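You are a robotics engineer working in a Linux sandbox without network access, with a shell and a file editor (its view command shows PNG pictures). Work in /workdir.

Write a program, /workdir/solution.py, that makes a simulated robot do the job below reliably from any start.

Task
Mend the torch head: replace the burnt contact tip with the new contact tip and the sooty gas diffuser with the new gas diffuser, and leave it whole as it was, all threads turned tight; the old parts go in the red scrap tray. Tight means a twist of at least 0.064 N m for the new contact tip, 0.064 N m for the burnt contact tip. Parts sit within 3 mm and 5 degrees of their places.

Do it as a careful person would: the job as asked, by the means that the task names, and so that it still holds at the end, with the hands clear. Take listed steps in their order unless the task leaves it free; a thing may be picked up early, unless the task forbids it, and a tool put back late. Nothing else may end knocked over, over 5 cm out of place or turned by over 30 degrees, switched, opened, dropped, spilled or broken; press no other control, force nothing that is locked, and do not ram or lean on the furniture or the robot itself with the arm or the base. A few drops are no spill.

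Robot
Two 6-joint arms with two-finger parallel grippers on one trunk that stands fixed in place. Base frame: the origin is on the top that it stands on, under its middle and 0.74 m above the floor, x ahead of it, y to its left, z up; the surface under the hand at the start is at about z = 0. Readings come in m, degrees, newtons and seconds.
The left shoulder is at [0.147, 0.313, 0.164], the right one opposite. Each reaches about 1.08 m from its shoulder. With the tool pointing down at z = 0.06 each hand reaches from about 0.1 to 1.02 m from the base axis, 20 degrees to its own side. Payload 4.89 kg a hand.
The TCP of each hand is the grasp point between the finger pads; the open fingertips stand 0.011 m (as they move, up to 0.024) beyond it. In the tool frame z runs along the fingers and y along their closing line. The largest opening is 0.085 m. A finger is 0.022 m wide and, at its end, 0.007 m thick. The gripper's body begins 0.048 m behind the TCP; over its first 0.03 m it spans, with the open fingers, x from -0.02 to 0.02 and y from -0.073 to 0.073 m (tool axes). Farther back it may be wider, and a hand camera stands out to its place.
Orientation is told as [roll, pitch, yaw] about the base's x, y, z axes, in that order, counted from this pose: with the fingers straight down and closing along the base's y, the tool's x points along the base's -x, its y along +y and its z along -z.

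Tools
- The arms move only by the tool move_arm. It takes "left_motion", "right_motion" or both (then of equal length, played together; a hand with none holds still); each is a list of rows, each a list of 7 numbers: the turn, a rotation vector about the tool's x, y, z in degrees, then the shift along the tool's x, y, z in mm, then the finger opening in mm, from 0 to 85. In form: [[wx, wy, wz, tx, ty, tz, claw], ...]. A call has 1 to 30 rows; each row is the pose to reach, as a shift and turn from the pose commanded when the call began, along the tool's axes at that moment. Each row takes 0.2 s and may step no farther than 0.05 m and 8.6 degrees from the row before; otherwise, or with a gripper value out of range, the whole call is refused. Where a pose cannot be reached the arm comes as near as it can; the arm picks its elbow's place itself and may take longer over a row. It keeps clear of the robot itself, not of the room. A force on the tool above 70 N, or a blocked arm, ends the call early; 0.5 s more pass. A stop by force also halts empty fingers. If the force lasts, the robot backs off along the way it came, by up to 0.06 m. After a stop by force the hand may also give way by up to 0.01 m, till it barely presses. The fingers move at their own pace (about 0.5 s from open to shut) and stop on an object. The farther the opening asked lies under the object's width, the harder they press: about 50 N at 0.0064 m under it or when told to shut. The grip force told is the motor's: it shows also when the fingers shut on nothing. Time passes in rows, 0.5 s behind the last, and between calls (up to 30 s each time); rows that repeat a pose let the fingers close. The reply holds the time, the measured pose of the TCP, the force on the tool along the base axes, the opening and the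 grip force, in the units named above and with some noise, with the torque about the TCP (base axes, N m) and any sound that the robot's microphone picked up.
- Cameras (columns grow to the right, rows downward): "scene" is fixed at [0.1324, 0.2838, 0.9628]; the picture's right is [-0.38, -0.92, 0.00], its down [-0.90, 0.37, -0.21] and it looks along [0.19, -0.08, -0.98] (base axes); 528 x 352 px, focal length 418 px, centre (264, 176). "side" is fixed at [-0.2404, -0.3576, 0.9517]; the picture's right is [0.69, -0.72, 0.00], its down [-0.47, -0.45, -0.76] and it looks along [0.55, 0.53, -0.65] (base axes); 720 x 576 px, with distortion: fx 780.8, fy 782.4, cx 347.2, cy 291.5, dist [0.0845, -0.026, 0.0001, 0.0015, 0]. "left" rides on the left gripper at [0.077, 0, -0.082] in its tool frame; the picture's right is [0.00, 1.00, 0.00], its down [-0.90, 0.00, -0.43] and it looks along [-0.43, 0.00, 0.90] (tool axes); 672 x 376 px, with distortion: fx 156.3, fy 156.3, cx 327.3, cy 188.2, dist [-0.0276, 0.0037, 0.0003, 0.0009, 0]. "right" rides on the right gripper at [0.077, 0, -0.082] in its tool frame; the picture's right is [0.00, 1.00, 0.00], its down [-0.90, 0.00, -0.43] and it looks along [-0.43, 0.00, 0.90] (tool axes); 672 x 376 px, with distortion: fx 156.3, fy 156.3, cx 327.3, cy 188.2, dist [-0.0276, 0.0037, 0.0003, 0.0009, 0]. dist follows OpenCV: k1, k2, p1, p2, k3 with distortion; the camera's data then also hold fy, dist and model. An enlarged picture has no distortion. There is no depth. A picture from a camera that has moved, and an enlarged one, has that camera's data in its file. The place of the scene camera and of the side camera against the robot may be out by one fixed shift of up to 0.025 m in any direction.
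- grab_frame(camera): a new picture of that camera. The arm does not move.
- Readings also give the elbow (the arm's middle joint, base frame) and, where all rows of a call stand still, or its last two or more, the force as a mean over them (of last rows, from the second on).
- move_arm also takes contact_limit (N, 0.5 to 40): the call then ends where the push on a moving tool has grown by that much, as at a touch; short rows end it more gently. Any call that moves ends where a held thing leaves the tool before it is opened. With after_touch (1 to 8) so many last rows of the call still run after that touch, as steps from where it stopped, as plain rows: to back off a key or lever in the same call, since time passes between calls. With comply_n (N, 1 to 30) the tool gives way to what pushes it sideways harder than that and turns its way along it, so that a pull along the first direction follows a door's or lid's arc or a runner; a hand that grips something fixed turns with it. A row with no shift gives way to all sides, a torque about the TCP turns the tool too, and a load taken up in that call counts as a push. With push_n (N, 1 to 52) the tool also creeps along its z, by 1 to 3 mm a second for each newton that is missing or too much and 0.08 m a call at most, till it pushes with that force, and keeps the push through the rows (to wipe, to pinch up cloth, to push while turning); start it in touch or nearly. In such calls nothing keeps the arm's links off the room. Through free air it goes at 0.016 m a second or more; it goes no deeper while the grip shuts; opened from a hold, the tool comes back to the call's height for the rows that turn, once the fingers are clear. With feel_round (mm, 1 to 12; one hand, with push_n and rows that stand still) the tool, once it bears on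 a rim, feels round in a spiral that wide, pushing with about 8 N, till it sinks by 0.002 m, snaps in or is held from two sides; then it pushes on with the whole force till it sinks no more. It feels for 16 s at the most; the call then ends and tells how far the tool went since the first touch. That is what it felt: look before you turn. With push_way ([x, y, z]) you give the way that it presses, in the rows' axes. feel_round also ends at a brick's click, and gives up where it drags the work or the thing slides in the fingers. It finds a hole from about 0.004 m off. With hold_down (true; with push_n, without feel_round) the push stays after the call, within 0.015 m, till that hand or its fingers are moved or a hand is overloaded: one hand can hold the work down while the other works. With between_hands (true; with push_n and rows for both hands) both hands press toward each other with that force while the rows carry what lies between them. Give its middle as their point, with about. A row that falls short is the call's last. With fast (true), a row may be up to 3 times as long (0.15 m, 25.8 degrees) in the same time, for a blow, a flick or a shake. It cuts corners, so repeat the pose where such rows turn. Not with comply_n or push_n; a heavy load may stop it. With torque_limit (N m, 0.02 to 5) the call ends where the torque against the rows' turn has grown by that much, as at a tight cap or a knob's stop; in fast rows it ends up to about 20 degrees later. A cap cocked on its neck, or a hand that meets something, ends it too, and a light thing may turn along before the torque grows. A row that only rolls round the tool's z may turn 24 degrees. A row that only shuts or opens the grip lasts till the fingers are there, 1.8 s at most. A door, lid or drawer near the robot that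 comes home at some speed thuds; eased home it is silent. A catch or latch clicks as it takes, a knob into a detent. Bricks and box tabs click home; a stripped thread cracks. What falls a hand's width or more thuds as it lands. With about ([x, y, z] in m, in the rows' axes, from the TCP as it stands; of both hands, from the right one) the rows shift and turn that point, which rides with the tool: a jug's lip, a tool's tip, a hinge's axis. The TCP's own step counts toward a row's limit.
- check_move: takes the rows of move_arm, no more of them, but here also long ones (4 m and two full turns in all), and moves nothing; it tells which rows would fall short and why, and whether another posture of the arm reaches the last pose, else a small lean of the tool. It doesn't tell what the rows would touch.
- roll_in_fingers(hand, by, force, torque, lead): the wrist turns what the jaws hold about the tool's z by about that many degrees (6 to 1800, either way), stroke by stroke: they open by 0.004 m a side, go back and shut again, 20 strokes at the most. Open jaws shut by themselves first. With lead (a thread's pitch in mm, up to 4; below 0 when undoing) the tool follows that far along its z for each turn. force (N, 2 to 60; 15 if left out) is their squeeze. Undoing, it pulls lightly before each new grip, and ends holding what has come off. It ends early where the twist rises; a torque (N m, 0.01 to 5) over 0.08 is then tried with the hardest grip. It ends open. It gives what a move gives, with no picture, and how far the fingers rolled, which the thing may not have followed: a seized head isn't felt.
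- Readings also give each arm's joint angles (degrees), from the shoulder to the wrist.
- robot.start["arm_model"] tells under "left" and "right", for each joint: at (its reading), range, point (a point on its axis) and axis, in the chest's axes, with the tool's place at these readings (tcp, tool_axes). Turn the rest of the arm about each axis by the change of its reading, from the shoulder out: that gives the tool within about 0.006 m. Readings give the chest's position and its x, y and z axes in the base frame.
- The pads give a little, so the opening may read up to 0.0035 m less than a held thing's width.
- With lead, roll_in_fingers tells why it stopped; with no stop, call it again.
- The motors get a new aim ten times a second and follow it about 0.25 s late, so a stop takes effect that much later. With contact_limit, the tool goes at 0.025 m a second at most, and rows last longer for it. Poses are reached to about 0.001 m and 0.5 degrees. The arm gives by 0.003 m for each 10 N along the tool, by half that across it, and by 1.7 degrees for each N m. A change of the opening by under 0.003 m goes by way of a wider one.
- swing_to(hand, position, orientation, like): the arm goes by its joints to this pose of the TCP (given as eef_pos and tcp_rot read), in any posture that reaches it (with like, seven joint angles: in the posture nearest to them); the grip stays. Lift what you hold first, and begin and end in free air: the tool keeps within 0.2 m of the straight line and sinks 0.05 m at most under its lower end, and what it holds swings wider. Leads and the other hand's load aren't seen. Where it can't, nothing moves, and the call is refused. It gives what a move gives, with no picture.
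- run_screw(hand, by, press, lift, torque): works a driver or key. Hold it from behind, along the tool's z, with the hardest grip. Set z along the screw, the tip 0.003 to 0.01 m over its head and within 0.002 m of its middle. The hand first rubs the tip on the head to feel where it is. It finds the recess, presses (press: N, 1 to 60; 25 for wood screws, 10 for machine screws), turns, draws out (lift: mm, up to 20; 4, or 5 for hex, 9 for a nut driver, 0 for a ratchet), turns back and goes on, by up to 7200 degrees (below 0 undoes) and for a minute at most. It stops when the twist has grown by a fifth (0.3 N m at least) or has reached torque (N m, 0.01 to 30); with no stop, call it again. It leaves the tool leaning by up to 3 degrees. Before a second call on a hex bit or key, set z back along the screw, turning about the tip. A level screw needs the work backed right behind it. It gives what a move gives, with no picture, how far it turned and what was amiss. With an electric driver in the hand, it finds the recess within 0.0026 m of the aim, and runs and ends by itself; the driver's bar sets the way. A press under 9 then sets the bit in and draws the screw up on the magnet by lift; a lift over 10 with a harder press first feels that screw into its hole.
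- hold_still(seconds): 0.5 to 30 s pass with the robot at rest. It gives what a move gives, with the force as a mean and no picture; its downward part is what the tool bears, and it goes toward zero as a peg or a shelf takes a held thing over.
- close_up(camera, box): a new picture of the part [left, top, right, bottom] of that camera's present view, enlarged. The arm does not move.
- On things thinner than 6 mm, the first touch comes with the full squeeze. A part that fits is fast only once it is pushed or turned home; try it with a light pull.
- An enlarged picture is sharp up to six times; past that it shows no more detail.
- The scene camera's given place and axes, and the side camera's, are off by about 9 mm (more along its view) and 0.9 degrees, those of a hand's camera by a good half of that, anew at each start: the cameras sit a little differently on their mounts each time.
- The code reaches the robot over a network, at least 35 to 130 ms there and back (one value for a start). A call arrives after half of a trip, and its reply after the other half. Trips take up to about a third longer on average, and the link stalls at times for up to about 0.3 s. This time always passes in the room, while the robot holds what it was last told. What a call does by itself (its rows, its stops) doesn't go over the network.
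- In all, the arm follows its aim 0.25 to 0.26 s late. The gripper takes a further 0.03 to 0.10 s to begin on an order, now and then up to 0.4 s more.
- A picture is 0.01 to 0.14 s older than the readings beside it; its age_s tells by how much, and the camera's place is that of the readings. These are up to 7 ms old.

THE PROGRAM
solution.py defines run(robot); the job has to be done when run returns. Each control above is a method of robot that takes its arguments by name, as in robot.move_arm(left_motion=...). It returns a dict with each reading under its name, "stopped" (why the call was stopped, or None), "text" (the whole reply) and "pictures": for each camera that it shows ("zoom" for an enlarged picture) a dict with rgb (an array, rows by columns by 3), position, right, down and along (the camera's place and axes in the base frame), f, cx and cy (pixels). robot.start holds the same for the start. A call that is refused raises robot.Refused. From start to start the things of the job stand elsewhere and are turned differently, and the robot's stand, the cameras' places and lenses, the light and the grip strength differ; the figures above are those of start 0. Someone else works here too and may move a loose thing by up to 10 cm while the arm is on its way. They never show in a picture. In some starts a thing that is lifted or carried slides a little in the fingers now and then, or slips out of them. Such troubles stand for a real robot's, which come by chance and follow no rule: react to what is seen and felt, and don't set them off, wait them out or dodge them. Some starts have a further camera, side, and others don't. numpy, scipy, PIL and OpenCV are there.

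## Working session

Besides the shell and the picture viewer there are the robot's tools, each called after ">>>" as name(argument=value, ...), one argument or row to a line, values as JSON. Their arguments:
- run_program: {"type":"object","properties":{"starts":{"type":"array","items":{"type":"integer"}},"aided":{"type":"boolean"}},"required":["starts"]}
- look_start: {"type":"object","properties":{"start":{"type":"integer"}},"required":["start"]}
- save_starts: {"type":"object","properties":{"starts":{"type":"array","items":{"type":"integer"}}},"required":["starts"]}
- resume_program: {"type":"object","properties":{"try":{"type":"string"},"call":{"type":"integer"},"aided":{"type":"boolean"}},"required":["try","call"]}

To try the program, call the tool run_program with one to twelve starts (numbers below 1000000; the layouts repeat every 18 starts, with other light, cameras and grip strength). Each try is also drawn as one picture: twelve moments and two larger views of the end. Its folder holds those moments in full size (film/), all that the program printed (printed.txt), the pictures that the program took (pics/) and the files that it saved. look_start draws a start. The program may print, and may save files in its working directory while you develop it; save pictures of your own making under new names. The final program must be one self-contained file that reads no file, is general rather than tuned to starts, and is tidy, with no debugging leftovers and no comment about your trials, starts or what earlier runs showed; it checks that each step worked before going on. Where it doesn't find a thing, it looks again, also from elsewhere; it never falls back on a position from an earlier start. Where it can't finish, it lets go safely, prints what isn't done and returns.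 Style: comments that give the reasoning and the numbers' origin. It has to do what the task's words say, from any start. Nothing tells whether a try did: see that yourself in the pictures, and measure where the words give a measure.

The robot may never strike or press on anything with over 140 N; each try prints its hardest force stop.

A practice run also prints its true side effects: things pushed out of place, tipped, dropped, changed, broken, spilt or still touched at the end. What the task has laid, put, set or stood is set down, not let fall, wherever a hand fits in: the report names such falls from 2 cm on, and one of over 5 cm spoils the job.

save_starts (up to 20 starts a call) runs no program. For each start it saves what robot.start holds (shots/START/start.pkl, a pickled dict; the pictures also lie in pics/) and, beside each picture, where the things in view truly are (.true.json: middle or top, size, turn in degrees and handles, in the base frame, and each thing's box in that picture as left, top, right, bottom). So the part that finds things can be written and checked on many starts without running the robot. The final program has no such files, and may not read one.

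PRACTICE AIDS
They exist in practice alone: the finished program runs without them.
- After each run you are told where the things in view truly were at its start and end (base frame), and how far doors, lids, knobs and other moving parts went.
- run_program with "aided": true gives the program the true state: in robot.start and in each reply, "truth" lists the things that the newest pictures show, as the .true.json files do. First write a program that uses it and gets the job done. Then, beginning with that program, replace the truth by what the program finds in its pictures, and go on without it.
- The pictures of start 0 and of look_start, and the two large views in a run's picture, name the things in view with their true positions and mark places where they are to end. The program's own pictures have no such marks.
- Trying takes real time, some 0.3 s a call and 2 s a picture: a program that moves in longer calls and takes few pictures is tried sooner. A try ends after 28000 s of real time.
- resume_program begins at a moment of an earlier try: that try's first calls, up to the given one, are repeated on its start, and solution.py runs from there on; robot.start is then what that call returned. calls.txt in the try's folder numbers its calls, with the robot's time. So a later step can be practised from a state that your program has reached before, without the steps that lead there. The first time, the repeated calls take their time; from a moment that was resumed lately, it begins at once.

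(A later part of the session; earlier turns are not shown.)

```bash
cd /workdir; cat dev/src/a_head.py dev/src/b_vision.py
```

```text
"""Mend the torch head: change the contact tip and the gas diffuser.

The leaflet gives the order. Nozzle off (it pulls off), diffuser off, burnt tip
unscrewed; then the new tip screwed in, the new diffuser slid over it and the
nozzle clicked on. The right hand does all of it and sees with its own camera,
whose mount it first measures on the torch.

Units: mm, degrees, N and N m; base frame, with the table top at z = 0.
A hand pose is (x, y, z, yaw, tilt). The hand's own frame sits at the TCP and
lines up with the base frame at zero angles: the fingers point along -z and
close along y, and the camera is on the -x side, which a positive tilt raises.
"""
import heapq
from collections import namedtuple
from functools import lru_cache
from itertools import islice, product

import cv2
import numpy as np
from scipy.optimize import least_squares
from scipy.spatial.transform import Rotation

UP = np.array([0.0, 0.0, 1.0])

# The torch and its mount, as measured in enlarged pictures.
PLATE_TOP = 8.0
LABEL_SIZE = (30.4, 76.4)   # the white label on the plate
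LABEL_TO_AXIS = 28.0        # from the label's middle to the torch's axis
HOLDER_TOP = 145.0          # the mouth of the threaded tip holder
THREAD_START = 143.0        # a tip drops this far into the mouth before it bites
PITCH = 1.5

# The task asks for 0.064 N m. A mean of three torque readings is good to 0.01 N m,
# so this is safely over it, and under the 0.15 N m or so at which the pads slip.
TIGHT = 0.105

# The gripper. Its linkage pushes the fingertips out as they shut; this is how far
# they stand beyond the TCP for some openings, as measured by touch.
FINGERTIPS = {26: 24.0, 41: 22.4, 54: 20.1, 66: 17.5, 85: 11.0}
PAD_HALF_WIDTH = 11.0
MAX_OPENING = 85.0
SQUEEZE = 12.0              # aiming this far under a part's width gives the full grip
PLAY = 10.0                 # open fingers stand this much wider than the part
TILT_RANGE = (-38.0, 62.0)  # beyond these the camera or the palm nears the table

TRIES = 10                  # setbacks that one step may have

# Colours as tones (log R/G, log G/B, log G) against the label's white, which
# takes out the light's strength and cast. Each comes with its spread.
Colour = namedtuple('Colour', 'tone spread')
TABLE = Colour((0.12, 0.24, -0.43), (0.035, 0.06, 0.22))
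TRAY_RED = Colour((0.65, 0.02, -1.05), (0.14, 0.10, 0.50))
WOOD = Colour((0.195, 0.24, -0.62), (0.025, 0.05, 0.20))
PAPER = Colour((0.0, 0.0, 0.0), (0.05, 0.07, 0.25))
COPPER = Colour((0.41, 0.33, -0.60), (0.08, 0.07, 0.45))
STEEL = Colour((0.03, 0.03, -0.25), (0.045, 0.06, 0.30))
CERAMIC = Colour((0.01, 0.01, -0.03), (0.05, 0.06, 0.28))
SOOT = Colour((0.14, 0.10, -0.90), (0.045, 0.05, 0.22))
BURNT = Colour((0.12, 0.0, -1.33), (0.06, 0.06, 0.22))

# Where a part is: the middle of its foot and its axis, from foot to top.
Pose = namedtuple('Pose', 'foot axis')
# A solid to keep clear of: a box (its axes in columns) padded by a radius.
Box = namedtuple('Box', 'centre axes half pad')


class Setback(Exception):
    """A step did not work; it can be tried again after a new look."""
    tries = 1


class NotFound(Setback):
    """A search from all sides has come to nothing, which uses up half of a step's tries."""
    tries = TRIES // 2


def unit(v):
    return v / np.maximum(np.linalg.norm(v, axis=-1, keepdims=True), 1e-9)


def heading(yaw):
    return np.array([np.cos(np.radians(yaw)), np.sin(np.radians(yaw)), 0.0])


def yaw_of(direction):
    return np.degrees(np.arctan2(direction[1], direction[0]))


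def turned(yaw):
    return np.column_stack([heading(yaw), heading(yaw + 90), UP])


def hand_axes(yaw, tilt, roll=0.0):
    return Rotation.from_euler('xyz', [roll, tilt, yaw], degrees=True).as_matrix()


def wrapped(angle):
    return (angle + 180) % 360 - 180


def fingertip(opening):
    return np.interp(opening, list(FINGERTIPS), list(FINGERTIPS.values()))


def frame_along(axis):
    """Some axes, in columns, whose z is the given one."""
    side = unit(np.cross(axis, UP if abs(axis[2]) < 0.9 else heading(90)))
    return np.column_stack([side, np.cross(axis, side), axis])


def lattice(xs, ys, zs=(0.0,)):
    return np.stack(np.meshgrid(xs, ys, zs, indexing='ij'), -1).reshape(-1, 3).astype(float)


def spread(reach, step):
    """Values from -reach to reach that include zero."""
    return step * np.arange(-int(reach / step), int(reach / step) + 1)


def circle(radius, z, count):
    """Points on a level circle round the z axis, and its tangents there."""
    out = np.array([heading(360 * (k + 0.5) / count) for k in range(count)])
    return radius * out + z * UP, np.cross(UP, out)


def level_box(centre, half, yaw=0.0, pad=0.0):
    return Box(np.array(centre, float), turned(yaw), np.array(half, float), pad)


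def corners(box):
    return box.centre + (lattice((-1, 1), (-1, 1), (-1, 1)) * (box.half + box.pad)) @ box.axes.T


def distance(box, points):
    """From the box's surface to each point; below zero inside."""
    out = abs((points - box.centre) @ box.axes) - box.half
    return np.linalg.norm(np.maximum(out, 0), axis=-1) + np.minimum(out.max(-1), 0) - box.pad


def covers(box, points, margin=0.0):
    """Whether points lie over a level box, seen from above."""
    return (abs((points - box.centre) @ box.axes)[..., :2] < box.half[:2] + margin).all(-1)


class Shape:
    """A turned part, given by (height, radius) pairs from its foot up."""

    def __init__(self, outside, bore, rims, radius, body, grip, seat):
        self.outside, self.bore = np.array(outside, float), np.array(bore, float)
        self.rims = rims        # the circles that show as edges
        self.radius = radius    # half the width that the fingers feel
        self.body = body        # the stretch that has this width
        self.grip = grip        # the TCP's height over the foot in a straight grip
        self.seat = seat        # the foot's height on the torch when home
        self.length = self.outside[-1, 0]
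        self.gap = self.radius / 5  # spacing of model points and of search steps

    def centre(self, pose):
        return pose.foot + pose.axis * self.length / 2

    def box(self, pose):
        return Box(self.centre(pose), frame_along(pose.axis),
                   np.array([0, 0, self.length / 2]), self.radius)

    def posed(self, values):
        """The pose given by the x, y, z of its centre and its axis' yaw and lean."""
        axis = hand_axes(*values[3:]) @ UP
        return Pose(values[:3] - axis * self.length / 2, axis)

    def half_height(self, axis):
        """The height of its centre over the floor as it stands or lies."""
        return self.length / 2 if abs(axis[2]) > 0.5 else self.radius

    def surface(self, pose):
        rings = [circle(np.interp(z, *self.outside.T), z, 8)[0] for z in np.linspace(0, self.length, 6)]
        return pose.foot + np.vstack(rings) @ frame_along(pose.axis).T

    def hidden(self, points, eye):
        """Which of its own points the part hides from an eye in its own frame."""
        steps = np.linspace(0.3, np.sqrt(self.length + self.radius), 40) ** 2
        rays = points[:, None] + steps[:, None] * unit(eye - points)[:, None]
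        z, r, skin = rays[..., 2], np.hypot(rays[..., 0], rays[..., 1]), 0.12
        return ((z > skin) & (z < self.length - skin) & (r < np.interp(z, *self.outside.T) - skin)
                & (r > np.interp(z, *self.bore.T) + skin)).any(1)

    def outline(self, pose, eye):
        """The edges that an eye sees: points and tangents in the part's own frame."""
        eye = (eye - pose.foot) @ frame_along(pose.axis)
        edges = [circle(r, z, int(2 * np.pi * r / self.gap)) for z, r in self.rims]
        slant = np.hypot(*unit(eye)[:2])    # foreshortened flanks get fewer points
        for (z0, r0), (z1, r1) in zip(self.outside[:-1], self.outside[1:]):
            count = int(slant * (z1 - z0) / self.gap)
            if count == 0:
                continue
            # A cone shows two straight edges, where the line of sight grazes it.
            cosine = (r0 + (r1 - r0) / (z1 - z0) * (eye[2] - z0)) / (np.hypot(*eye[:2]) + 1e-6)
            for sign in (1, -1) if abs(cosine) < 1 else ():
                out = heading(yaw_of(eye) + sign * np.degrees(np.arccos(cosine)))
                low, high = r0 * out + z0 * UP, r1 * out + z1 * UP
                share = (np.arange(count)[:, None] + 0.5) / count
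                edges.append((low + share * (high - low), np.tile(unit(high - low), (count, 1))))
        points, tangents = (np.vstack(column) for column in zip(*edges))
        seen = ~self.hidden(points, eye)
        return points[seen], tangents[seen]

    def face(self, pose, eye):
        """Points, in its own frame, that face the eye. Only these show the part's
        own colour: at a glancing angle the metal mirrors the table."""
        eye = (eye - pose.foot) @ frame_along(pose.axis)
        patches = []
        for end, sign in ((0, -1), (-1, 1)):
            radius = (self.outside[end, 1] + max(self.bore[end, 1], 0)) / 2
            patches.append((circle(radius, self.outside[end, 0], 16)[0], np.tile(sign * UP, (16, 1))))
        for z in np.linspace(0.1, 0.9, 6) * self.length:
            points, tangents = circle(np.interp(z, *self.outside.T), z, 16)
            patches.append((points, np.cross(tangents, UP)))
        points, normals = (np.vstack(column) for column in zip(*patches))
        facing = (normals * unit(eye - points)).sum(1)
        return points[facing > 0.85 * facing.max()]


# Sizes as measured in enlarged pictures. The grips leave the fingertips 6 mm or
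# more over the foot, clear of the table and of the torch's shoulders.
NOZZLE = Shape(outside=[(0, 14), (20.5, 14), (21.5, 13.3), (57, 13.3), (76, 9.8)],
               bore=[(0, 11.2), (57, 11.2), (76, 7.85)], rims=[(0, 14), (0, 11.2), (76, 9.8), (76, 7.85)],
               radius=13.5, body=(0, 57), grip=45, seat=105)
DIFFUSER = Shape(outside=[(0, 10), (28, 10)], bore=[(0, 7), (28, 7)],
                 rims=[(0, 10), (0, 7), (28, 10), (28, 7)], radius=10, body=(0, 28), grip=30, seat=127)
TIP = Shape(outside=[(0, 3), (1.7, 4.1), (8, 4.1), (8.01, 5.85), (30, 5.85), (40, 3.4)],
            bore=[(0, -1), (40, -1)], rims=[(0, 3), (8, 5.85), (40, 3.4)],
            radius=6, body=(8, 30), grip=36, seat=137)


class Part:
    def __init__(self, name, shape, colour, scrap=False):
        self.name, self.shape, self.colour, self.scrap = name, shape, colour, scrap
        self.pose = None    # where it was last seen or put; None if lost or in the hand


# ---------------------------------------------------------------- seeing

# A pose fitted to a picture, the share of the outline's points that met an
# edge there, and the likeness of the colour.
Match = namedtuple('Match', 'pose met likeness')


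def sample(image, pixels):
    """The image's values at any array of pixel positions."""
    flat = pixels.reshape(-1, 2).astype(np.float32)
    count = len(flat)
    rows = np.vstack([flat, np.zeros((-count % 1024, 2), np.float32)]).reshape(-1, 1024, 2)
    values = cv2.remap(image, rows, None, cv2.INTER_LINEAR, borderMode=cv2.BORDER_REPLICATE)
    return values.reshape(-1, *image.shape[2:])[:count].reshape(pixels.shape[:-1] + image.shape[2:])


class View:
    """An enlarged, and so undistorted, picture of the hand camera.

    Its place is worked out from the TCP reading and the camera's mount. What is
    seen and where the hand goes then share one frame, whatever its own error.
    """

    def __init__(self, picture, tcp, axes, mount, white=None):
        self.rgb = np.ascontiguousarray(picture['rgb'], np.float32)
        self.smooth = cv2.GaussianBlur(self.rgb, (0, 0), 0.8)
        # Edges are looked for in brightness and in hue. Hue is not dimmed by shade,
        # and is all that sets the burnt tip off from the dark plate or the tray.
        hue = 350 * np.diff(self.rgb) / (self.smooth.mean(2, keepdims=True) + 20)
        self.contrast = np.dstack([1.7 * self.rgb.mean(2), hue])
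        self.fine_contrast = cv2.GaussianBlur(self.contrast, (0, 0), 0.8)
        self.focal, self.middle = picture['f'], np.array([picture['cx'], picture['cy']])
        self.tcp, self.hand, self.white = tcp, axes, white
        self.set_mount(mount)

    def set_mount(self, mount):
        place, axes = mount
        self.eye, self.axes = self.tcp + self.hand @ place, axes @ self.hand.T

    def project(self, points):
        seen = (points - self.eye) @ self.axes.T
        return self.middle + self.focal * seen[..., :2] / np.maximum(seen[..., 2:], 1.0)

    def on_level(self, pixels, z):
        """Where the rays through these pixels meet the height z."""
        flat = (np.asarray(pixels, float) - self.middle) / self.focal
        rays = np.concatenate([flat, np.ones_like(flat[..., :1])], -1) @ self.axes
        return self.eye + rays * (z - self.eye[2]) / np.minimum(rays[..., 2:], -0.01)

    def aim(self):
        """The point of the table in the middle of the picture."""
        return self.on_level(np.array(self.rgb.shape[1::-1]) / 2, 0)

    def shows(self, pixels, margin=2):
        size = np.array(self.rgb.shape[1::-1])
        return ((pixels > margin) & (pixels < size - 1 - margin)).all(-1)

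    def scale(self, point):
        """Pixels a millimetre at that point."""
        return self.focal / ((point - self.eye) @ self.axes[2])

    def likeness(self, colour):
        """For each pixel, 1 where it has that colour and 0 where it is far from it."""
        light = np.log((self.smooth + 4) / (self.white + 4))    # 4 calms the grain in the dark
        red, green, blue = light.transpose(2, 0, 1)
        off = (np.dstack([red - green, green - blue, green]) - colour.tone) / colour.spread
        return np.exp(-0.5 * (off ** 2).sum(2)).astype(np.float32)

    def edge_field(self, blur):
        """For each pixel the direction of its edge as (cos, sin) of twice the angle,
        so that dark-to-light and light-to-dark count alike. Its length levels off
        at 1, so that one strong edge cannot outvote many faint ones."""
        image = cv2.GaussianBlur(self.contrast, (0, 0), blur)
        dx, dy = cv2.Sobel(image, -1, 1, 0) * blur / 8, cv2.Sobel(image, -1, 0, 1) * blur / 8
        xx, yy, xy = (dx * dx).sum(2), (dy * dy).sum(2), (dx * dy).sum(2)
        field = np.dstack([xx - yy, 2 * xy]) / (xx + yy + 4.0 ** 2)[..., None]
        field[[0, -1]] = field[:, [0, -1]] = 0
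        return field

    def across(self, points, tangents):
        """The pixels of edge points and the edges' normals in the picture."""
        pixels = self.project(points)
        along = unit(self.project(points + 0.1 * tangents) - pixels)
        return pixels, along[:, ::-1] * [-1, 1]

    def agreement(self, field, points, tangents, shifts):
        """How well the picture's edges run along a model's, for each shift of it (1 at best)."""
        nx, ny = self.across(points, tangents)[1].T
        wanted = np.column_stack([nx * nx - ny * ny, 2 * nx * ny])
< truncated lines 329-335 >
        colours = sum(sample(self.fine_contrast, lines + k * beside) for k in (-1, 0, 1)) / 3
        slope, steps = np.linalg.norm(colours[:, 2:] - colours[:, :-2], axis=-1), steps[2:-2]
        before, at, after = slope[:, :-2], slope[:, 1:-1], slope[:, 2:]
        peaks = (at >= before) & (at > after)
        best = (peaks * np.sqrt(at) * np.exp(-(steps / reach) ** 2)).argmax(1)
        before, at, after = (v[np.arange(len(best)), best] for v in (before, at, after))
        between = np.clip((before - after) / np.minimum(before - 2 * at + after, -1e-6), -1, 1) / 4
        return steps[best] + between, at ** 2 / (at ** 2 + 5.0 ** 2) * peaks.any(1) * self.shows(pixels)

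    def fit(self, model, start, leeway, reaches=(5, 3, 2, 2)):
        """Moves a model's edges onto the picture's, to a fraction of a pixel.

        model(values) gives points and tangents; leeway says how far each value
        may be off. Returns the values and the share of points that met an edge.
        """
        values, stiffness = np.array(start, float), np.diag(1 / np.square(leeway, dtype=float))
        for reach in reaches:
            pixels, normals = self.across(*model(values))
            offsets, sure = self.nearest_edges(pixels, normals, reach)
            rates = np.column_stack([
                ((self.project(model(values + 0.01 * nudge)[0]) - pixels) * normals).sum(1) / 0.01
                for nudge in np.eye(len(values))])
            step = np.zeros(len(values))
            for width in reach * np.array([1, 0.5, 0.25, 0.25, 0.25]):  # strays count less and less
                weights = sure / (1 + ((rates @ step - offsets) / width) ** 2)
                step = np.linalg.solve(rates.T @ (rates * weights[:, None]) + stiffness,
                                       rates.T @ (weights * offsets) + stiffness @ (start - values))
            values += step
        return values, (sure * (abs(rates @ step - offsets) < 1.2)).mean()

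    def from_above(self, image, z, centre, half):
        """An image of this view laid out on the level z, a pixel a millimetre,
        and the points that its pixels stand for."""
        xs, ys = centre[0] + spread(half[0], 1), centre[1] + spread(half[1], 1)
        points = lattice(xs, ys, [z]).reshape(len(xs), len(ys), 3)
        pixels = self.project(points)
        return sample(image, pixels) * self.shows(pixels), points


def patches(mask):
    """The outlines of a mask's patches, the largest first."""
    found = cv2.findContours(mask.astype(np.uint8), cv2.RETR_LIST, cv2.CHAIN_APPROX_NONE)[0]
    return sorted(found, key=cv2.contourArea, reverse=True)


def rectangle_round(outline, points):
    """(x, y, yaw, short side, long side) round a patch in a view from above.
    The yaw runs along the short side, away from the robot."""
    (column, row), (first, second), angle = cv2.minAreaRect(outline)
    yaw = 90 - angle if first < second else -angle
    return np.array([*(points[0, 0, :2] + [row, column]), (yaw + 90) % 180 - 90,
                     min(first, second) + 1, max(first, second) + 1])


def find_labels(view, centre, half):
    """Bright rectangles of the label's size. The white is not known yet, so they
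    are cut out at several levels round the table's brightness."""
    grey, points = view.from_above(view.rgb.mean(2), PLATE_TOP, centre, half)
    labels = []
    for level in np.array([1.1, 0.95, 0.8]) * np.median(view.rgb.mean(2)):
        for outline in patches(grey > level):
            label = rectangle_round(outline, points)
            filled = cv2.contourArea(outline) > 0.75 * label[3] * label[4]
            if filled and (abs(label[3:] / LABEL_SIZE - 1) < [0.2, 0.12]).all():
                labels.append(label)
    return sorted(labels, key=lambda label: np.hypot(*(label[:2] - centre[:2])))


def label_corners(label):
    signs = np.array([[1, 1, 0], [-1, 1, 0], [-1, -1, 0], [1, -1, 0]])
    return [*label[:2], PLATE_TOP] + (signs * [*label[3:] / 2, 0]) @ turned(label[2]).T


def label_edges(label):
    ends = label_corners(label)
    sides = np.roll(ends, -1, 0) - ends
    points = ends + np.linspace(0.08, 0.92, 25)[:, None, None] * sides
    return points.reshape(-1, 3), np.tile(unit(sides), (25, 1))


def white_of(view, label):
    """The label's white; its print covers less than a quarter of it."""
    inside = [*label[:2], PLATE_TOP] + lattice(spread(12, 1), spread(34, 1)) @ turned(label[2]).T
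    return np.percentile(sample(view.smooth, view.project(inside)), 75, axis=0)


def rim_edges(top):
    """The two circles of the nozzle's upper rim round the point top."""
    points, tangents = zip(*(circle(radius, 0, 50) for _, radius in NOZZLE.rims[2:]))
    return top + np.vstack(points), np.vstack(tangents)


def calibrate(views, mount, label):
    """Finds the camera's true mount, the label and the top of the nozzle together.

    The given mount is off by some 5 mm, ten times what the diffuser's fit
    allows. With the hand turned to several yaws over the torch, only the true
    mount makes the label's corners and the nozzle's rim fall on the same points.
    """
    def mounted(error):
        return mount[0] + error[:3], Rotation.from_rotvec(error[3:], degrees=True).as_matrix() @ mount[1]

    def marks(label, top):
        return np.vstack([label_corners(label), top + circle(NOZZLE.outside[-1, 1], 0, 4)[0]])

    def misses(values):
        for view in views:
            view.set_mount(mounted(values[:6]))
        off = np.array([view.project(marks(values[6:11], values[11:])) for view in views]) - seen
        # Marks are good to 0.2 pixels; the mount's leeway is that of the robot's data.
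        return np.r_[off.ravel() / 0.2, values[:3] / 6, values[3:6] / 0.6,
                     (values[9:11] - LABEL_SIZE) / 0.3, (values[13] - height) / 0.3]

    height = NOZZLE.seat + NOZZLE.length
    values = np.r_[np.zeros(6), label, *label[:2], height]
    for shifts in (lattice(spread(9, 0.7), spread(9, 0.7), spread(18, 3)),
                   lattice(spread(2, 0.5), spread(2, 0.5))):    # a second round with the first one's mount
        seen = []
        for view in views:
            view.set_mount(mounted(values[:6]))
            labels = find_labels(view, values[6:8], (70, 70))
            if not labels:
                raise Setback('the label on the plate is not in view')
            found = view.fit(label_edges, labels[0], (20,) * 5)[0]
            top = np.r_[found[:2], height] + LABEL_TO_AXIS * heading(found[2])
            votes = view.agreement(view.edge_field(1.5), *rim_edges(top), shifts)
            top, met = view.fit(rim_edges, top + shifts[votes.argmax()], (20, 20, 10), (3, 2, 2))
            if met < 0.6:
                raise Setback('the rim of the nozzle is not in view')
            seen.append(view.project(marks(found, top)))
        values = least_squares(misses, values).x
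    if np.sqrt(np.mean(misses(values) ** 2)) > 4:
        raise Setback('the views of the torch do not agree')
    return mounted(values[:6]), values[6:11], values[11:]


def find_flat(view, colour, size):
    """A flat box of that colour and size (short side, long side, height), or None.
    It is cut out at several levels of likeness, and must have a sharp rim."""
    short, long, height = size
    like, points = view.from_above(view.likeness(colour), height, view.aim(), (260, 480))
    field = view.edge_field(1.2)
    for level in (0.1, 0.2, 0.35, 0.5):
        mask = cv2.morphologyEx((like > level).astype(np.uint8), cv2.MORPH_OPEN, np.ones((5, 5)))
        for outline in patches(mask)[:8]:
            found = rectangle_round(outline, points)
            excess, axes = found[3:] - (short, long), turned(found[2])[:2, :2]
            if (excess < -6).any() or (excess > 8 + height / 2).any():
                continue
            # The walls that face the camera widen the patch on that side.
            facing = np.clip((view.eye[:2] - found[:2]) @ axes / found[3:], -1, 1)
            centre = found[:2] - axes @ (facing * np.maximum(excess, 0) / 2)
            edges, tangents = label_edges(np.r_[centre, found[2], short, long])
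            shifts = lattice(spread(2, 1), spread(2, 1), [height - PLATE_TOP])
            if view.agreement(field, edges, tangents, shifts).max() > 0.35:
                return level_box([*centre, height / 2], np.divide(size, 2), found[2])
    return None


def find_leaflet(view):
    """The middle of the leaflet's front edge, 420 mm long, and the yaw that leads
    away behind it; None unless all of that edge shows."""
    like, points = view.from_above(view.likeness(PAPER), 0, view.aim(), (320, 480))
    mask = cv2.morphologyEx((like > 0.3).astype(np.uint8), cv2.MORPH_CLOSE, np.ones((3, 3)))
    # The torch's shadow may cut the sheet in two; the label is too small to count.
    sheets = [outline for outline in patches(mask) if cv2.contourArea(outline) > 2800]
    mask = cv2.drawContours(np.zeros_like(mask), sheets, -1, 1, cv2.FILLED)
    for outline in patches(cv2.morphologyEx(mask, cv2.MORPH_CLOSE, np.ones((1, 91)))):
        hull = cv2.convexHull(outline)[:, 0]
        hull = points[hull[:, 1], hull[:, 0]]
        sides = np.roll(hull, -1, 0) - hull
        inward = unit(np.cross(UP, sides))
        inward *= np.sign(((hull.mean(0) - hull) * inward).sum(1))[:, None]
        front = np.argmax(np.linalg.norm(sides, axis=1) * (inward[:, 0] > 0.7))
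        depth, along = ((hull - hull[front]) @ np.column_stack([inward[front], unit(sides[front])])).T
        along = along[depth < 8]
        if 390 < np.ptp(along) < 450:
            return hull[front] + unit(sides[front]) * (along.min() + along.max()) / 2, yaw_of(inward[front])
    return None


def likely_places(view, part, torch, masks):
    """Points on the table round the torch, the likeliest first, where a patch has the part's
    colour and about its size. masks are boxes round things that are known to be others."""
    like, radius = view.likeness(part.colour), part.shape.radius
    for box in masks:
        outline = np.clip(view.project(corners(box)), -5000, 5000).astype(np.int32)
        cv2.fillConvexPoly(like, cv2.convexHull(outline), 0)
    table = np.zeros_like(like)
    for outline in patches(view.likeness(TABLE) > 0.4)[:1]:
        cv2.fillConvexPoly(table, cv2.convexHull(outline), 1)
    like, points = view.from_above(like * table, radius, torch, (400, 480))
    votes = cv2.GaussianBlur(like, (0, 0), 0.6 * radius) - cv2.GaussianBlur(like, (0, 0), 2.5 * radius)
    peaks = (votes == cv2.dilate(votes, np.ones((41, 41)))) & (votes > 0.04)
    return points[peaks][np.argsort(-votes[peaks])]


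def merit(match):
    return match.met + 0.5 * match.likeness


def best_match(view, part, trials, step, leeway, tip=None):
    """Searches the picture for a part by its outline and its colour.

    A trial is (centres, yaw, lean): places, step apart, to try with one direction
    of the axis. The best few are fitted finely, within the leeway of these five values.
    tip is the foot of a standing contact tip that hides some of the part.
    """
    shape = part.shape
    step *= view.scale(trials[0][0][0])
    field, like = view.edge_field(max(1.0, 0.57 * step)), view.likeness(part.colour)

    def in_sight(points):
        return np.ones(len(points), bool) if tip is None else ~TIP.hidden(points - tip, view.eye - tip)

    def edges(pose):
        points, tangents = (vectors @ frame_along(pose.axis).T for vectors in shape.outline(pose, view.eye))
        seen = in_sight(pose.foot + points)
        return pose.foot + points[seen], tangents[seen]

    def colour(pose, shifts):
        face = pose.foot + shape.face(pose, view.eye) @ frame_along(pose.axis).T
        return sample(like, view.project(face[in_sight(face)] + shifts[:, None])).mean(-1)

    def rough(centres, yaw, lean):
        middle = centres.mean(0)
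        pose, shifts = shape.posed(np.r_[middle, yaw, lean]), centres - middle
        votes = view.agreement(field, *edges(pose), shifts) + 0.5 * colour(pose, shifts)
        return votes.max(), np.r_[centres[votes.argmax()], yaw, lean]

    def fine(start):
        first = shape.posed(start)
        points, tangents = edges(first)

        def model(values):
            pose = shape.posed(values)
            swing = Rotation.from_rotvec(np.cross(first.axis, pose.axis)).as_matrix()
            return pose.foot + (points - first.foot) @ swing.T, tangents @ swing.T
        values, met = view.fit(model, start, leeway, (max(3, 1.15 * step), 3, 2, 2))
        return Match(shape.posed(values), met, colour(shape.posed(values), np.zeros((1, 3)))[0])

    starts = sorted((rough(*trial) for trial in trials), key=lambda trial: -trial[0])[:5]
    return max((fine(start) for _, start in starts), key=merit)


def match_resting(view, part, near, floor_under):
    """The part standing on either end or lying any way round, close to the line of sight to near."""
    shape, trials, leeway = part.shape, [], (10, 10, 0.3, 10, 0.5)
    offsets = spread(12 + shape.length / 4, 0.7 * shape.gap)
    for yaw, lean in [(0, 0), (0, 180)] + [(yaw, 90) for yaw in range(0, 360, 10)]:
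        height = shape.half_height(hand_axes(yaw, lean) @ UP)
        centres = view.on_level(view.project(near), floor_under(near) + height) + lattice(offsets, offsets)
        centres[:, 2] = floor_under(centres) + height
        trials.append((centres, yaw, lean))
    first = best_match(view, part, trials, 0.7 * shape.gap, leeway)
    if abs(first.pose.axis[2]) > 0.5:
        return first
    # The flanks of a lying part are faint beside its shadow: it takes a finer
    # search to tell the two apart, and the part's foot from its top.
    centres = shape.centre(first.pose) + lattice(spread(5, 0.5), spread(5, 0.5))
    trials = [(centres, yaw_of(first.pose.axis) + way + turn, 90) for way in (0, 180) for turn in spread(7.5, 1.5)]
    return max(first, best_match(view, part, trials, 0.5, leeway), key=merit)


def match_on_torch(view, part, torch):
    """The part upright on the torch's axis, home or at any height over that."""
    shape = part.shape
    centres = torch + lattice(spread(1, 0.5), spread(1, 0.5), spread(2, 0.5)) + shape.length / 2 * UP
    trials = [(centres + height * UP, 0, 0) for height in np.arange(shape.seat, HOLDER_TOP + 12, 4)]
    return best_match(view, part, trials, 0.5, (0.2, 0.2, 5, 0.1, 0.5),
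                      tip=torch + TIP.seat * UP if shape is DIFFUSER else None)


def match_in_hand(view, part, expected):
    """The part along the fingers, in a view in the hand's frame. One view cannot tell
    a shift along the line of sight, so only a slide along the fingers is searched for."""
    shape = part.shape
    lean = np.degrees(np.arctan2(expected.axis[0], expected.axis[2]))
    centres = shape.centre(expected) + lattice([0], [0], spread(2, 0.5))
    trials = [(centres + slide * UP, 0, lean) for slide in range(-28, 13, 4)]
    return best_match(view, part, trials, 0.5, (0.05, 0.05, 5, 0.05, 0.05))
```

```bash
cd /workdir; sed -n 85,100p dev/src/b_vision.py; cat dev/src/c_bench.py dev/src/d_arm.py
```

```text
    def agreement(self, field, points, tangents, shifts):
        """How well the picture's edges run along a model's, for each shift of it (1 at best)."""
        nx, ny = self.across(points, tangents)[1].T
        wanted = np.column_stack([nx * nx - ny * ny, 2 * nx * ny])
        return (sample(field, self.project(points + shifts[:, None])) * wanted).sum(-1).mean(-1)

    def nearest_edges(self, pixels, normals, reach):
        """How far along each normal the picture has an edge, and how sure that is."""
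        steps = spread(reach + 1, 0.5)
        lines = pixels[:, None] + steps[:, None] * normals[:, None]
        beside = (normals[:, ::-1] * [1.5, -1.5])[:, None]
        colours = sum(sample(self.fine_contrast, lines + k * beside) for k in (-1, 0, 1)) / 3
        slope, steps = np.linalg.norm(colours[:, 2:] - colours[:, :-2], axis=-1), steps[2:-2]
        before, at, after = slope[:, :-2], slope[:, 1:-1], slope[:, 2:]
        peaks = (at >= before) & (at > after)
# ---------------------------------------------------------------- planning

# A pose of the hand with its cost, the fingers' opening, what they carry there (as in
# hand_model) and the part's pose in them once they are shut.
Option = namedtuple('Option', 'cost pose opening load held')


def block_of_points(xs, ys, zs, spacing):
    return lattice(*(np.linspace(low, high, int((high - low) / spacing) + 2) for low, high in (xs, ys, zs)))


@lru_cache
def hand_model(opening):
    """The fingers and the rest of the hand as (points in the hand's frame, padding).
    The sizes are the robot's data, filled in from pictures of the hand. The fingers
    also take up the room through which they are going to shut."""
    inner, wide = opening / 2, (-PAD_HALF_WIDTH, PAD_HALF_WIDTH)
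    tips = -fingertip(opening - PLAY)
    finger = np.vstack([block_of_points(wide, (inner - PLAY / 2 + 1, inner + 7.5), (tips, -10), 4),
                        block_of_points(wide, (inner, inner + 20), (-9, 15), 8)])
    links = np.vstack([block_of_points((-16, 16), (inner, inner + 37), (18, 48), 12),
                       block_of_points((-17, 17), (0, 70), (51, 78), 12)])
    palm = np.vstack([circle(38, z, 18)[0] for z in range(81, 170, 14)])
    camera = block_of_points((-97, -45), (-20, 20), (62, 102), 13)
    socket = block_of_points((35, 52), (-15, 15), (95, 160), 15)
    return [(np.vstack([finger, finger * [1, -1, 1]]), 0.0),
            (np.vstack([links, links * [1, -1, 1], palm, camera, socket]), 3.0)]


def transformed(pose, axes, shift):
    return Pose(axes @ pose.foot + shift, axes @ pose.axis)


def held_pose(shape, pose, tcp, axes, endwise):
    """A part's pose in the hand's frame once the fingers have shut on its ends or its flanks."""
    pose = transformed(pose, axes.T, -axes.T @ tcp)
    axis = unit(pose.axis * ([0, 1, 0] if endwise else [1, 0, 1]) + 1e-6 * heading(90))
    if shape is DIFFUSER and axis[2] < 0:   # both its ends are alike
        axis = -axis
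    return Pose(shape.centre(pose) * [1, 0, 1] - axis * shape.length / 2, axis)


def span(shape, axis, yaw):
    """The width of a part between the pads of a hand at that yaw."""
    sine = abs(heading(yaw + 90) @ axis)
    cosine = np.sqrt(max(1 - sine ** 2, 1e-6))
    return min(2 * shape.radius * cosine + shape.length * sine,
               2 * (shape.radius + PAD_HALF_WIDTH * sine) / cosine)


def ways_to_rest(held):
    """The tilts of the hand at which the part can be put down, each with the quarter
    turns that it then still lacks to stand on its foot; the fewest first."""
    if abs(held.axis[1]) > 0.5:
        return [(0.0, 1)]
    upright = -np.degrees(np.arctan2(held.axis[0], held.axis[2]))
    ways = [(wrapped(upright - 90 * turns), abs(turns)) for turns in (0, 1, -1, 2)]
    ways = [way for way in ways if TILT_RANGE[0] <= way[0] <= TILT_RANGE[1]]
    # To stand on it, the foot has to stick out past the fingertips' corners.
    tips = lattice((-PAD_HALF_WIDTH, PAD_HALF_WIDTH), [0], [-fingertip(0)])
    sticks_out = ((tips - held.foot) @ held.axis).min() > 3
    return [way for way in ways if way[1] or sticks_out] or ways


def spot_on_pad(depth, tilt, width):
    """The point of the hand's frame that lies depth mm higher than the pads' lowest
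    corner, as far from their edges as it can be."""
    sine, cosine = abs(np.sin(np.radians(tilt))), np.cos(np.radians(tilt))
    inward = min(PAD_HALF_WIDTH, depth / (2 * sine + 1e-9))
    return np.array([np.sign(tilt) * (PAD_HALF_WIDTH - inward), 0,
                     (depth - inward * sine) / cosine - fingertip(width)])


def is_firm(shape, held, width):
    """Whether the pads cover the middle of the part's ends, or a fifth of the line along its flank."""
    if abs(held.axis[1]) > 0.5:
        line = shape.centre(held)[None]
    else:
        line = held.foot + np.linspace(*shape.body, 25)[:, None] * held.axis
    inside = (abs(line[:, 0]) < PAD_HALF_WIDTH - 1) & (line[:, 2] > 1 - fingertip(width))
    return inside.mean() > 0.2


def is_straight(shape, held):
    """Whether the part can go on the torch as it is held. The tip is turned about
    the hand's axis, so it must lie on it; for the others the hand can make up."""
    aside, lean = (1.0, 2.0) if shape is TIP else (6.0, 5.0)
    return (held.axis[2] > np.cos(np.radians(lean)) and abs(held.foot[0]) < aside
            and -3 < -held.foot[2] - shape.grip < 9)


def regrips(shape, held):
    """How often the part has yet to be put down and gripped anew."""
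    return 0 if is_straight(shape, held) else 1 + ways_to_rest(held)[0][1]


def pose_to_put(held, centre, shape, yaw, tilt):
    """The hand pose that brings the centre of the held part to that point."""
    return np.r_[centre - hand_axes(yaw, tilt) @ shape.centre(held), yaw, tilt]


class Bench:
    """What stands on the table, and which poses of the hand keep clear of it."""

    def __init__(self, start, parts):
        self.parts = parts
        self.torch = self.tray = self.block = self.leaflet = self.back = self.plate = None
        self.mount, self.lookalikes, self.bare = [], [], np.zeros((0, 3))
        self.tried = []     # the hand poses of the grips and puts so far
        self.arm_base, other_base = (1000 * np.array(start['arm_model'][side]['point'][0]) * [1, 1, 0]
                                     for side in ('right', 'left'))
        # The trunk's pole, the room that the right arm needs round its own base,
        # the trunk's foot, and the left arm up to its shoulder.
        self.robot = [level_box((0, 0, 500), (0, 0, 500), pad=40), level_box(self.arm_base, (0, 0, 400), pad=120),
                      level_box((0, 0, 20), (0, 0, 20), pad=62), level_box(other_base + 80 * UP, (0, 0, 80), pad=85)]

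    def set_torch(self, torch, yaw):
        """Lays out the torch's mount from its axis; x leads away from the label."""
        def box(centre, half, pad=0.0):
            return level_box(torch + turned(yaw) @ centre, half, yaw, pad)
        self.torch, self.plate = torch, box((19, 0, 4), (64, 60, 4))
        bolts = [box((x, y, 7), (0, 0, 0), 7) for x in (-34, 72) for y in (-49, 49)]
        clamp = box((47, 0, 29), (23, 23, 29))
        neck = [box((12, 0, 40), (6, 0, 12), 10), box((0, 0, 80), (0, 0, 35), 13.5)]    # its bend and its stem
        inlet, holder = box((82, 0, 31), (12, 11, 11)), box((0, 0, 130), (0, 0, 10), 6.5)
        label = box((-LABEL_TO_AXIS, 0, PLATE_TOP), (*np.divide(LABEL_SIZE, 2), 0), 2)
        self.mount = [self.plate, clamp, *bolts, *neck, inlet, holder]
        self.lookalikes = [clamp, *bolts, *neck, label]

    def note(self, view):
        """Updates the tray, the block, the leaflet and the bare table from a wide view."""
        self.tray = find_flat(view, TRAY_RED, (90, 110, 22)) or self.tray
        self.block = find_flat(view, WOOD, (40, 40, 14)) or self.block
        front = find_leaflet(view)
        if front:
            # It is 300 mm tall and leans back by 27 degrees; 24 is on the safe side.
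            axes = hand_axes(front[1], 24)
            self.leaflet = Box(front[0] + axes @ [40, 0, 150], axes, np.array([40, 215, 150]), 0.0)
            # Beside it stand a wall and another board. Higher than the fingers,
            # the arm keeps in front of the leaflet's slope all along the bench.
            axes = hand_axes(0, 24)
            self.back = Box(front[0] + axes @ [115, 0, 380], axes, np.array([100, 1000, 220]), 0.0)
        like, points = view.from_above(view.likeness(TABLE), 0, self.torch, (260, 340))
        bare = cv2.erode((cv2.medianBlur(like, 5) > 0.05).astype(np.uint8), np.ones((61, 61)), borderValue=0)
        self.bare = np.vstack([self.bare, points[::30, ::30][bare[::30, ::30] > 0]])
        self.bare = np.unique(self.bare, axis=0)

    def masks(self):
        """The known things that have colours like those of the parts."""
        others = [part.shape.box(part.pose) for part in self.parts if part.pose]
        return self.lookalikes + self.robot[2:] + others + ([self.leaflet] if self.leaflet else [])

    def on_torch(self, part):
        return part.pose is not None and part.pose.foot[2] > NOZZLE.seat - 5

    def in_tray(self, part):
        return (part.pose is not None and self.tray is not None
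                and covers(self.tray, part.shape.centre(part.pose), -5))

    def floor_under(self, points):
        floor = np.zeros(np.shape(points)[:-1])
        for box, top in ((self.plate, PLATE_TOP), (self.tray, 4.0), (self.block, 14.0)):
            if box is not None:
                floor = np.where(covers(box, points), top, floor)
        return floor

    def solids(self, without=None):
        """Everything but the table and one part, as boxes."""
        solids = self.robot + self.mount + [box for box in (self.block, self.leaflet, self.back) if box]
        if self.tray:   # its floor is 4 mm thick and its walls 5
            centre, axes, half, _ = self.tray
            solids.append(Box(centre * [1, 1, 0], axes, np.array([*half[:2], 4]), 0.0))
            for side in np.vstack([np.eye(3)[:2], -np.eye(3)[:2]]):
                solids.append(Box(centre + axes @ (side * (half - 2.5)), axes, np.where(side, 2.5, half), 0.0))
        return solids + [part.shape.box(part.pose) for part in self.parts if part.pose and part is not without]

    def bearing(self, wrist):
        """The yaw of the right arm's plane, which passes 134 mm beside the wrist.
        The hand turns 175 degrees to either side of it."""
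        out = (wrist - self.arm_base)[:2]
        return yaw_of(out) - np.degrees(np.arcsin(min(1.0, 134 / np.linalg.norm(out))))

    def yaws(self, point, first=0.0, step=15):
        """The yaws, in steps from the first, that the wrist allows over that point."""
        middle = self.bearing(point)
        yaws = middle + wrapped(first + np.arange(0, 360, step) - middle)
        return yaws[abs(yaws - middle) < 168]

    def gaps(self, pose, opening, load, solids):
        """How far the fingers, the hand, the wrist and the load (rows) stay from the
        solids (columns); a last column holds their heights over the table."""
        axes = hand_axes(*pose[3:])
        # By the arm's model the wrist's joints lie 242 mm behind the TCP, 100 mm
        # on from there and 127 mm to the side. A tilt can bring them low.
        wrist = pose[:3] + 242 * axes[:, 2]
        side = heading(self.bearing(wrist) - 90)
        bend = wrist + 100 * unit(np.cross(side, axes[:, 2]))
        joints = np.array([wrist - 55 * axes[:, 2], wrist, (wrist + bend) / 2, bend,
                           bend + 64 * side, bend + 127 * side])
        groups = [(pose[:3] + points @ axes.T, pad) for points, pad in hand_model(round(opening)) + load]
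        return np.array([[distance(box, points).min() - pad for box in solids] + [points[:, 2].min() - pad]
                         for points, pad in groups + [(joints, 62.0)]])

    def route(self, start, goal, opening, load):
        """The straight way from start to a pose over the goal, raised where it would
        come within 15 mm of something. It also passes over the height of the tallest
        loose part, since someone may have moved that."""
        def clear(pose):
            gaps = self.gaps(pose, opening, load, solids)
            return gaps[:, len(self.robot):].min() > 15 and gaps[:, -1].min() > NOZZLE.length + 8
        solids, change = self.solids(), goal - start
        count = int(max(np.linalg.norm(change[:3]) / 25, np.linalg.norm(change[3:]) / 7)) + 2
        poses = np.linspace(start, goal, count)
        for pose in poses:
            while not clear(pose):
                pose[2] += 8
        heights = poses[:, 2]   # one hump, with no dips between two things
        poses[:, 2] = np.minimum(np.maximum.accumulate(heights), np.maximum.accumulate(heights[::-1])[::-1])
        return poses

    def ranked(self, options, solids):
        """Of the options, those that touch nothing, the best first.

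        Each like pose that was used before adds 3 to the cost, so that a new try is
        another one. Nearness to each solid adds 4 at 5 mm and 0.3 at 20 mm. That is
        dear to work out, so it is only done for those that may still come first.
        """
        def repeats(pose):
            return sum((abs(pose - old) < (30, 30, 30, 40, 10)).all() for old in self.tried)
        queue = [(option.cost + 3 * repeats(option.pose), index, False) for index, option in enumerate(options)]
        heapq.heapify(queue)
        while queue:
            cost, index, rated = heapq.heappop(queue)
            option = options[index]
            if rated:
                yield option
                continue
            gaps = self.gaps(option.pose, option.opening, option.load, solids)
            if gaps.min() > 0.5:
                nearness = np.exp(-gaps[:, :-1].min(0) / 6).sum() + np.exp(-gaps[1, -1] / 6)
                heapq.heappush(queue, (cost + 10 * nearness, index, True))

    def grips(self, part, pose):
        """Ways to grip a loose part that has this pose, the best first.

        A part that is to be mounted has to end up straight in the fingers. A lying
        one is taken with the hand tilted one way and stood up with it tilted the
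        other way; each such putting down and gripping anew costs 4. Where there is no
        room to grip it across, it is taken by its ends or, failing that, askew.
        """
        shape, (foot, axis) = part.shape, pose
        centre, standing = shape.centre(pose), abs(axis[2]) > 0.5
        # The pads' lowest corner ends as low as in the straight grip, or just clear of the floor.
        low = centre[2] - shape.half_height(axis) + (shape.grip - fingertip(0) if standing else 1.3)
        options = []
        for yaw in self.yaws(centre, 0.0 if standing else yaw_of(axis)):
            width, skew = span(shape, axis, yaw), abs(heading(yaw + 90) @ axis)
            across = skew < 0.1
            pinch = foot + np.mean(shape.body) * axis if across else centre
            for tilt, aside in product((0, 15, -15, 32, -32, 55), (0, 4, -4, 8, -8)):
                axes = hand_axes(yaw, tilt)
                tcp = pinch + aside * heading(yaw) - axes @ spot_on_pad(pinch[2] - low, tilt, width)
                held = held_pose(shape, pose, tcp, axes, endwise=not across)
                cost = abs(yaw) / 200 + abs(tilt) / 50 + abs(aside) / 8 + (0 if across else 5 if skew > 0.99 else 12)
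                if is_firm(shape, held, width):
                    options.append(Option(cost + (0 if part.scrap else 4 * regrips(shape, held)),
                                          np.r_[tcp, yaw, tilt], min(width + PLAY, MAX_OPENING), [], held))
        return self.ranked(options, self.solids(without=part))

    def free_spots(self, near):
        """Bare spots, each with a cost for lack of room round it and for its distance."""
        room = np.min([distance(box, self.bare + 20 * UP) for box in self.solids()], 0)
        costs = np.maximum(110 - room, 0) / 10 + np.linalg.norm((self.bare - near)[:, :2], axis=1) / 100
        return [(costs[k], self.bare[k]) for k in np.argsort(costs)[:80] if room[k] > 35]

    def tray_spots(self):
        spots = self.tray.centre + lattice(spread(12, 12), spread(24, 12)) @ self.tray.axes.T
        return [(0.0, spot * [1, 1, 0]) for spot in spots]

    def puts(self, part, held, width, spots):
        """Ways to hold the part 2 mm over one of the spots, the best first. A part that
        is still needed is put only where the next grip can do better than this one."""
        def leads_on(put):
            resting = transformed(held, hand_axes(*put.pose[3:]), put.pose[:3] - 2 * UP)
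            grip = next(self.grips(part, resting), None)
            return grip is not None and regrips(shape, grip.held) < max(regrips(shape, held), 1)

        shape, options = part.shape, []
        load = [(shape.surface(held), 0.0)]
        for (cost, spot), (tilt, turns) in product(spots, ways_to_rest(held)):
            for yaw in self.yaws(spot, step=30):
                height = self.floor_under(spot) + shape.half_height(hand_axes(yaw, tilt) @ held.axis) + 2
                pose = pose_to_put(held, spot + height * UP, shape, yaw, tilt)
                total = cost + abs(yaw) / 200 + abs(tilt) / 50 + (0 if part.scrap else 20 * turns)
                options.append(Option(total, pose, width + PLAY, load, held))
        return (put for put in self.ranked(options, self.solids()) if part.scrap or leads_on(put))


# ---------------------------------------------------------------- moving


class Arm:
    """One arm, moved by poses in the base frame."""

    def __init__(self, robot, side):
        self.robot, self.side = robot, side
        self.width = None   # that of the part in the fingers
        self.read(robot.start)
        self.claw = min(self.opening, MAX_OPENING)

    def read(self, reply):
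        def reading(name):
            return np.array(reply[f'{self.side}_{name}'], float)
        roll, tilt, yaw = reading('tcp_rot')
        joints = reading('joint angles')
        rough = joints[0] - joints[-1]  # the joints tell which turn of the wrist the yaw is on
        self.pose = np.r_[1000 * reading('eef_pos'), rough + wrapped(yaw - rough), tilt]
        self.tcp, self.axes = self.pose[:3], hand_axes(yaw, tilt, roll)
        self.opening, self.twist = 1000 * float(reading('opening')), reading('torque')[2]
        # A held part reads up to 3.5 mm under its width; empty fingers go 12 mm under it.
        if self.width and ('left the tool' in (reply['stopped'] or '') or self.opening < self.width - 4.5):
            self.width = None
            raise Setback('the part has slipped out of the fingers')

    def rows(self, poses):
        """The rows for these poses. The tool's x and z are the hand's, reversed."""
        rows, turn = [], np.zeros(3)
        for pose in poses:
            short = Rotation.from_matrix(self.axes.T @ hand_axes(*pose[3:])).as_rotvec(degrees=True)
            turn = min(short, short - 360 * unit(short), key=lambda way: np.linalg.norm(way - turn))
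            row = np.r_[turn, self.axes.T @ (pose[:3] - self.tcp)] * [-1, 1, -1, -1, 1, -1]
            rows.append([*row.tolist(), self.claw])
        return rows

    def send(self, rows, **options):
        """Plays the rows. Returns whether a limit among the options ended them."""
        try:
            reply = self.robot.move_arm(**{self.side + '_motion': rows}, **options)
        except self.robot.Refused as why:
            raise Setback(f'a move was refused: {why}')
        self.read(reply)
        if reply['stopped'] and not options:
            raise Setback(reply['stopped'])
        return bool(reply['stopped'])

    def rest(self, seconds=0.5):
        self.read(self.robot.hold_still(seconds=seconds))

    def can_follow(self, poses):
        some = [poses[k] for k in np.unique(np.linspace(0, len(poses) - 1, 12).astype(int))]
        return 'every row is in reach' in self.robot.check_move(**{self.side + '_motion': self.rows(some)})['text']

    def follow(self, waypoints, step=40.0, **options):
        """Goes through the waypoints, step mm and 7 degrees a row at the most."""
        poses = [self.pose]
        for goal in waypoints:
            change = goal - poses[-1]
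            count = int(max(np.linalg.norm(change[:3]) / step, np.linalg.norm(change[3:]) / 7.01)) + 1
            poses.extend(np.linspace(poses[-1], goal, count + 1)[1:])
        for first in range(1, len(poses), 20):
            piece = poses[first:first + 20]
            if self.send(self.rows(piece), **options):
                return True
            if np.linalg.norm(self.tcp - piece[-1][:3]) > 10:
                raise Setback('the arm fell short of its aim')
        return False

    def at_height(self, z):
        return np.r_[self.tcp[:2], z, self.pose[3:]]

    def settle(self, goal):
        """A long move ends a millimetre or two off; a correction or two leave half of one."""
        for _ in range(8):
            off = goal - self.pose
            if np.hypot(*off[:2]) < 0.55 and abs(off[2]) < 1.0 and abs(off[3:]).max() < 0.7:
                break
            self.follow([self.pose + 0.8 * off])

    def lower(self, z, step, force=4.0):
        """Goes straight down to z. Returns whether it touched something first."""
        return self.follow([self.at_height(z)], step, contact_limit=force)

    def stay(self, count, **options):
        return self.send([[0, 0, 0, 0, 0, 0, self.claw]] * count, **options)

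    def feel_round(self):
        """Bears lightly on a rim and feels round for the hole."""
        self.stay(3, push_n=6, feel_round=2)

    def roll(self, degrees, rate, lead=0.0, **options):
        """Turns the hand about its own axis, clockwise from above, rate degrees a row,
        and goes down by lead mm a turn."""
        turns = np.linspace(0, degrees, int(np.ceil(abs(degrees) / rate)) + 1)[1:].tolist()
        return self.send([[0, 0, turn, 0, 0, lead * turn / 360, self.claw] for turn in turns], **options)

    def comes_up(self, pull):
        """Aims that many mm higher, which pulls with 3 N for each, and tells whether
        the part came along. If it held, the pull is taken off again."""
        before = self.tcp[2]
        self.send([[0, 0, 0, 0, 0, -min(k, pull), self.claw] for k in range(1, pull + 3)])
        if self.tcp[2] - before > pull / 2:
            return True
        self.send([[0, 0, 0, 0, 0, pull, self.claw]])
        return False

    def open(self, opening):
        self.width, self.claw = None, float(min(opening, MAX_OPENING))
        self.stay(2)

    def grip(self, width):
        self.claw = float(max(width - SQUEEZE, 0))
        self.stay(4)
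        if self.opening < width - 3.5:
            raise Setback(f'the fingers shut to {self.opening:.1f} mm on a part of {width:.0f} mm')
        self.width = width


def park(arm, base):
    """Swings the left arm round its base to behind it: its shoulder and hand would
    stand in the right hand's way over the tray. 420 mm high it clears all on the table."""
    out = arm.tcp - base
    first, radius = yaw_of(out), np.hypot(*out[:2])
    poses = []
    for share in np.linspace(0, 1, 21)[1:]:
        turn = share * (142 - first)
        place = base + np.interp(share, (0, 0.33, 0.75, 1), (radius, 400, 400, 500)) * heading(first + turn)
        poses.append(np.array([*place[:2], arm.tcp[2] + share * (420 - arm.tcp[2]), arm.pose[3] + turn, 0]))
    arm.follow(poses, 45)


class Camera:
    """The hand camera of an arm."""

    def __init__(self, arm):
        picture = arm.robot.start['pictures'][arm.side]
        self.arm, self.white = arm, None
        self.size = np.array(picture['rgb'].shape[1::-1])
        self.focal, self.middle = picture['f'], np.array([picture['cx'], picture['cy']])
        self.mount = (arm.axes.T @ (1000 * np.array(picture['position']) - arm.tcp),
                      np.array([picture[axis] for axis in ('right', 'down', 'along')]) @ arm.axes)

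    def look(self, point, zoom, own_frame=False):
        """An enlarged view round a point of the base frame or of the hand's own."""
        arm = self.arm
        arm.rest()
        tcp, axes = (np.zeros(3), np.eye(3)) if own_frame else (arm.tcp, arm.axes)
        seen = self.mount[1] @ (axes.T @ (point - tcp) - self.mount[0])
        half = self.size / (2 * zoom)
        middle = np.clip(self.middle + self.focal * seen[:2] / max(seen[2], 1), half, self.size - half)
        box = np.round(np.r_[middle - half, middle + half]).astype(int).tolist()
        picture = arm.robot.close_up(camera=arm.side, box=box)['pictures']['zoom']
        return View(picture, tcp, axes, self.mount, self.white)

    def look_ahead(self):
        """The widest view without the fingers in it: its middle lies straight under the camera."""
        return self.look(self.arm.tcp + self.arm.axes @ (self.mount[0] - 400 * UP), 2)
```

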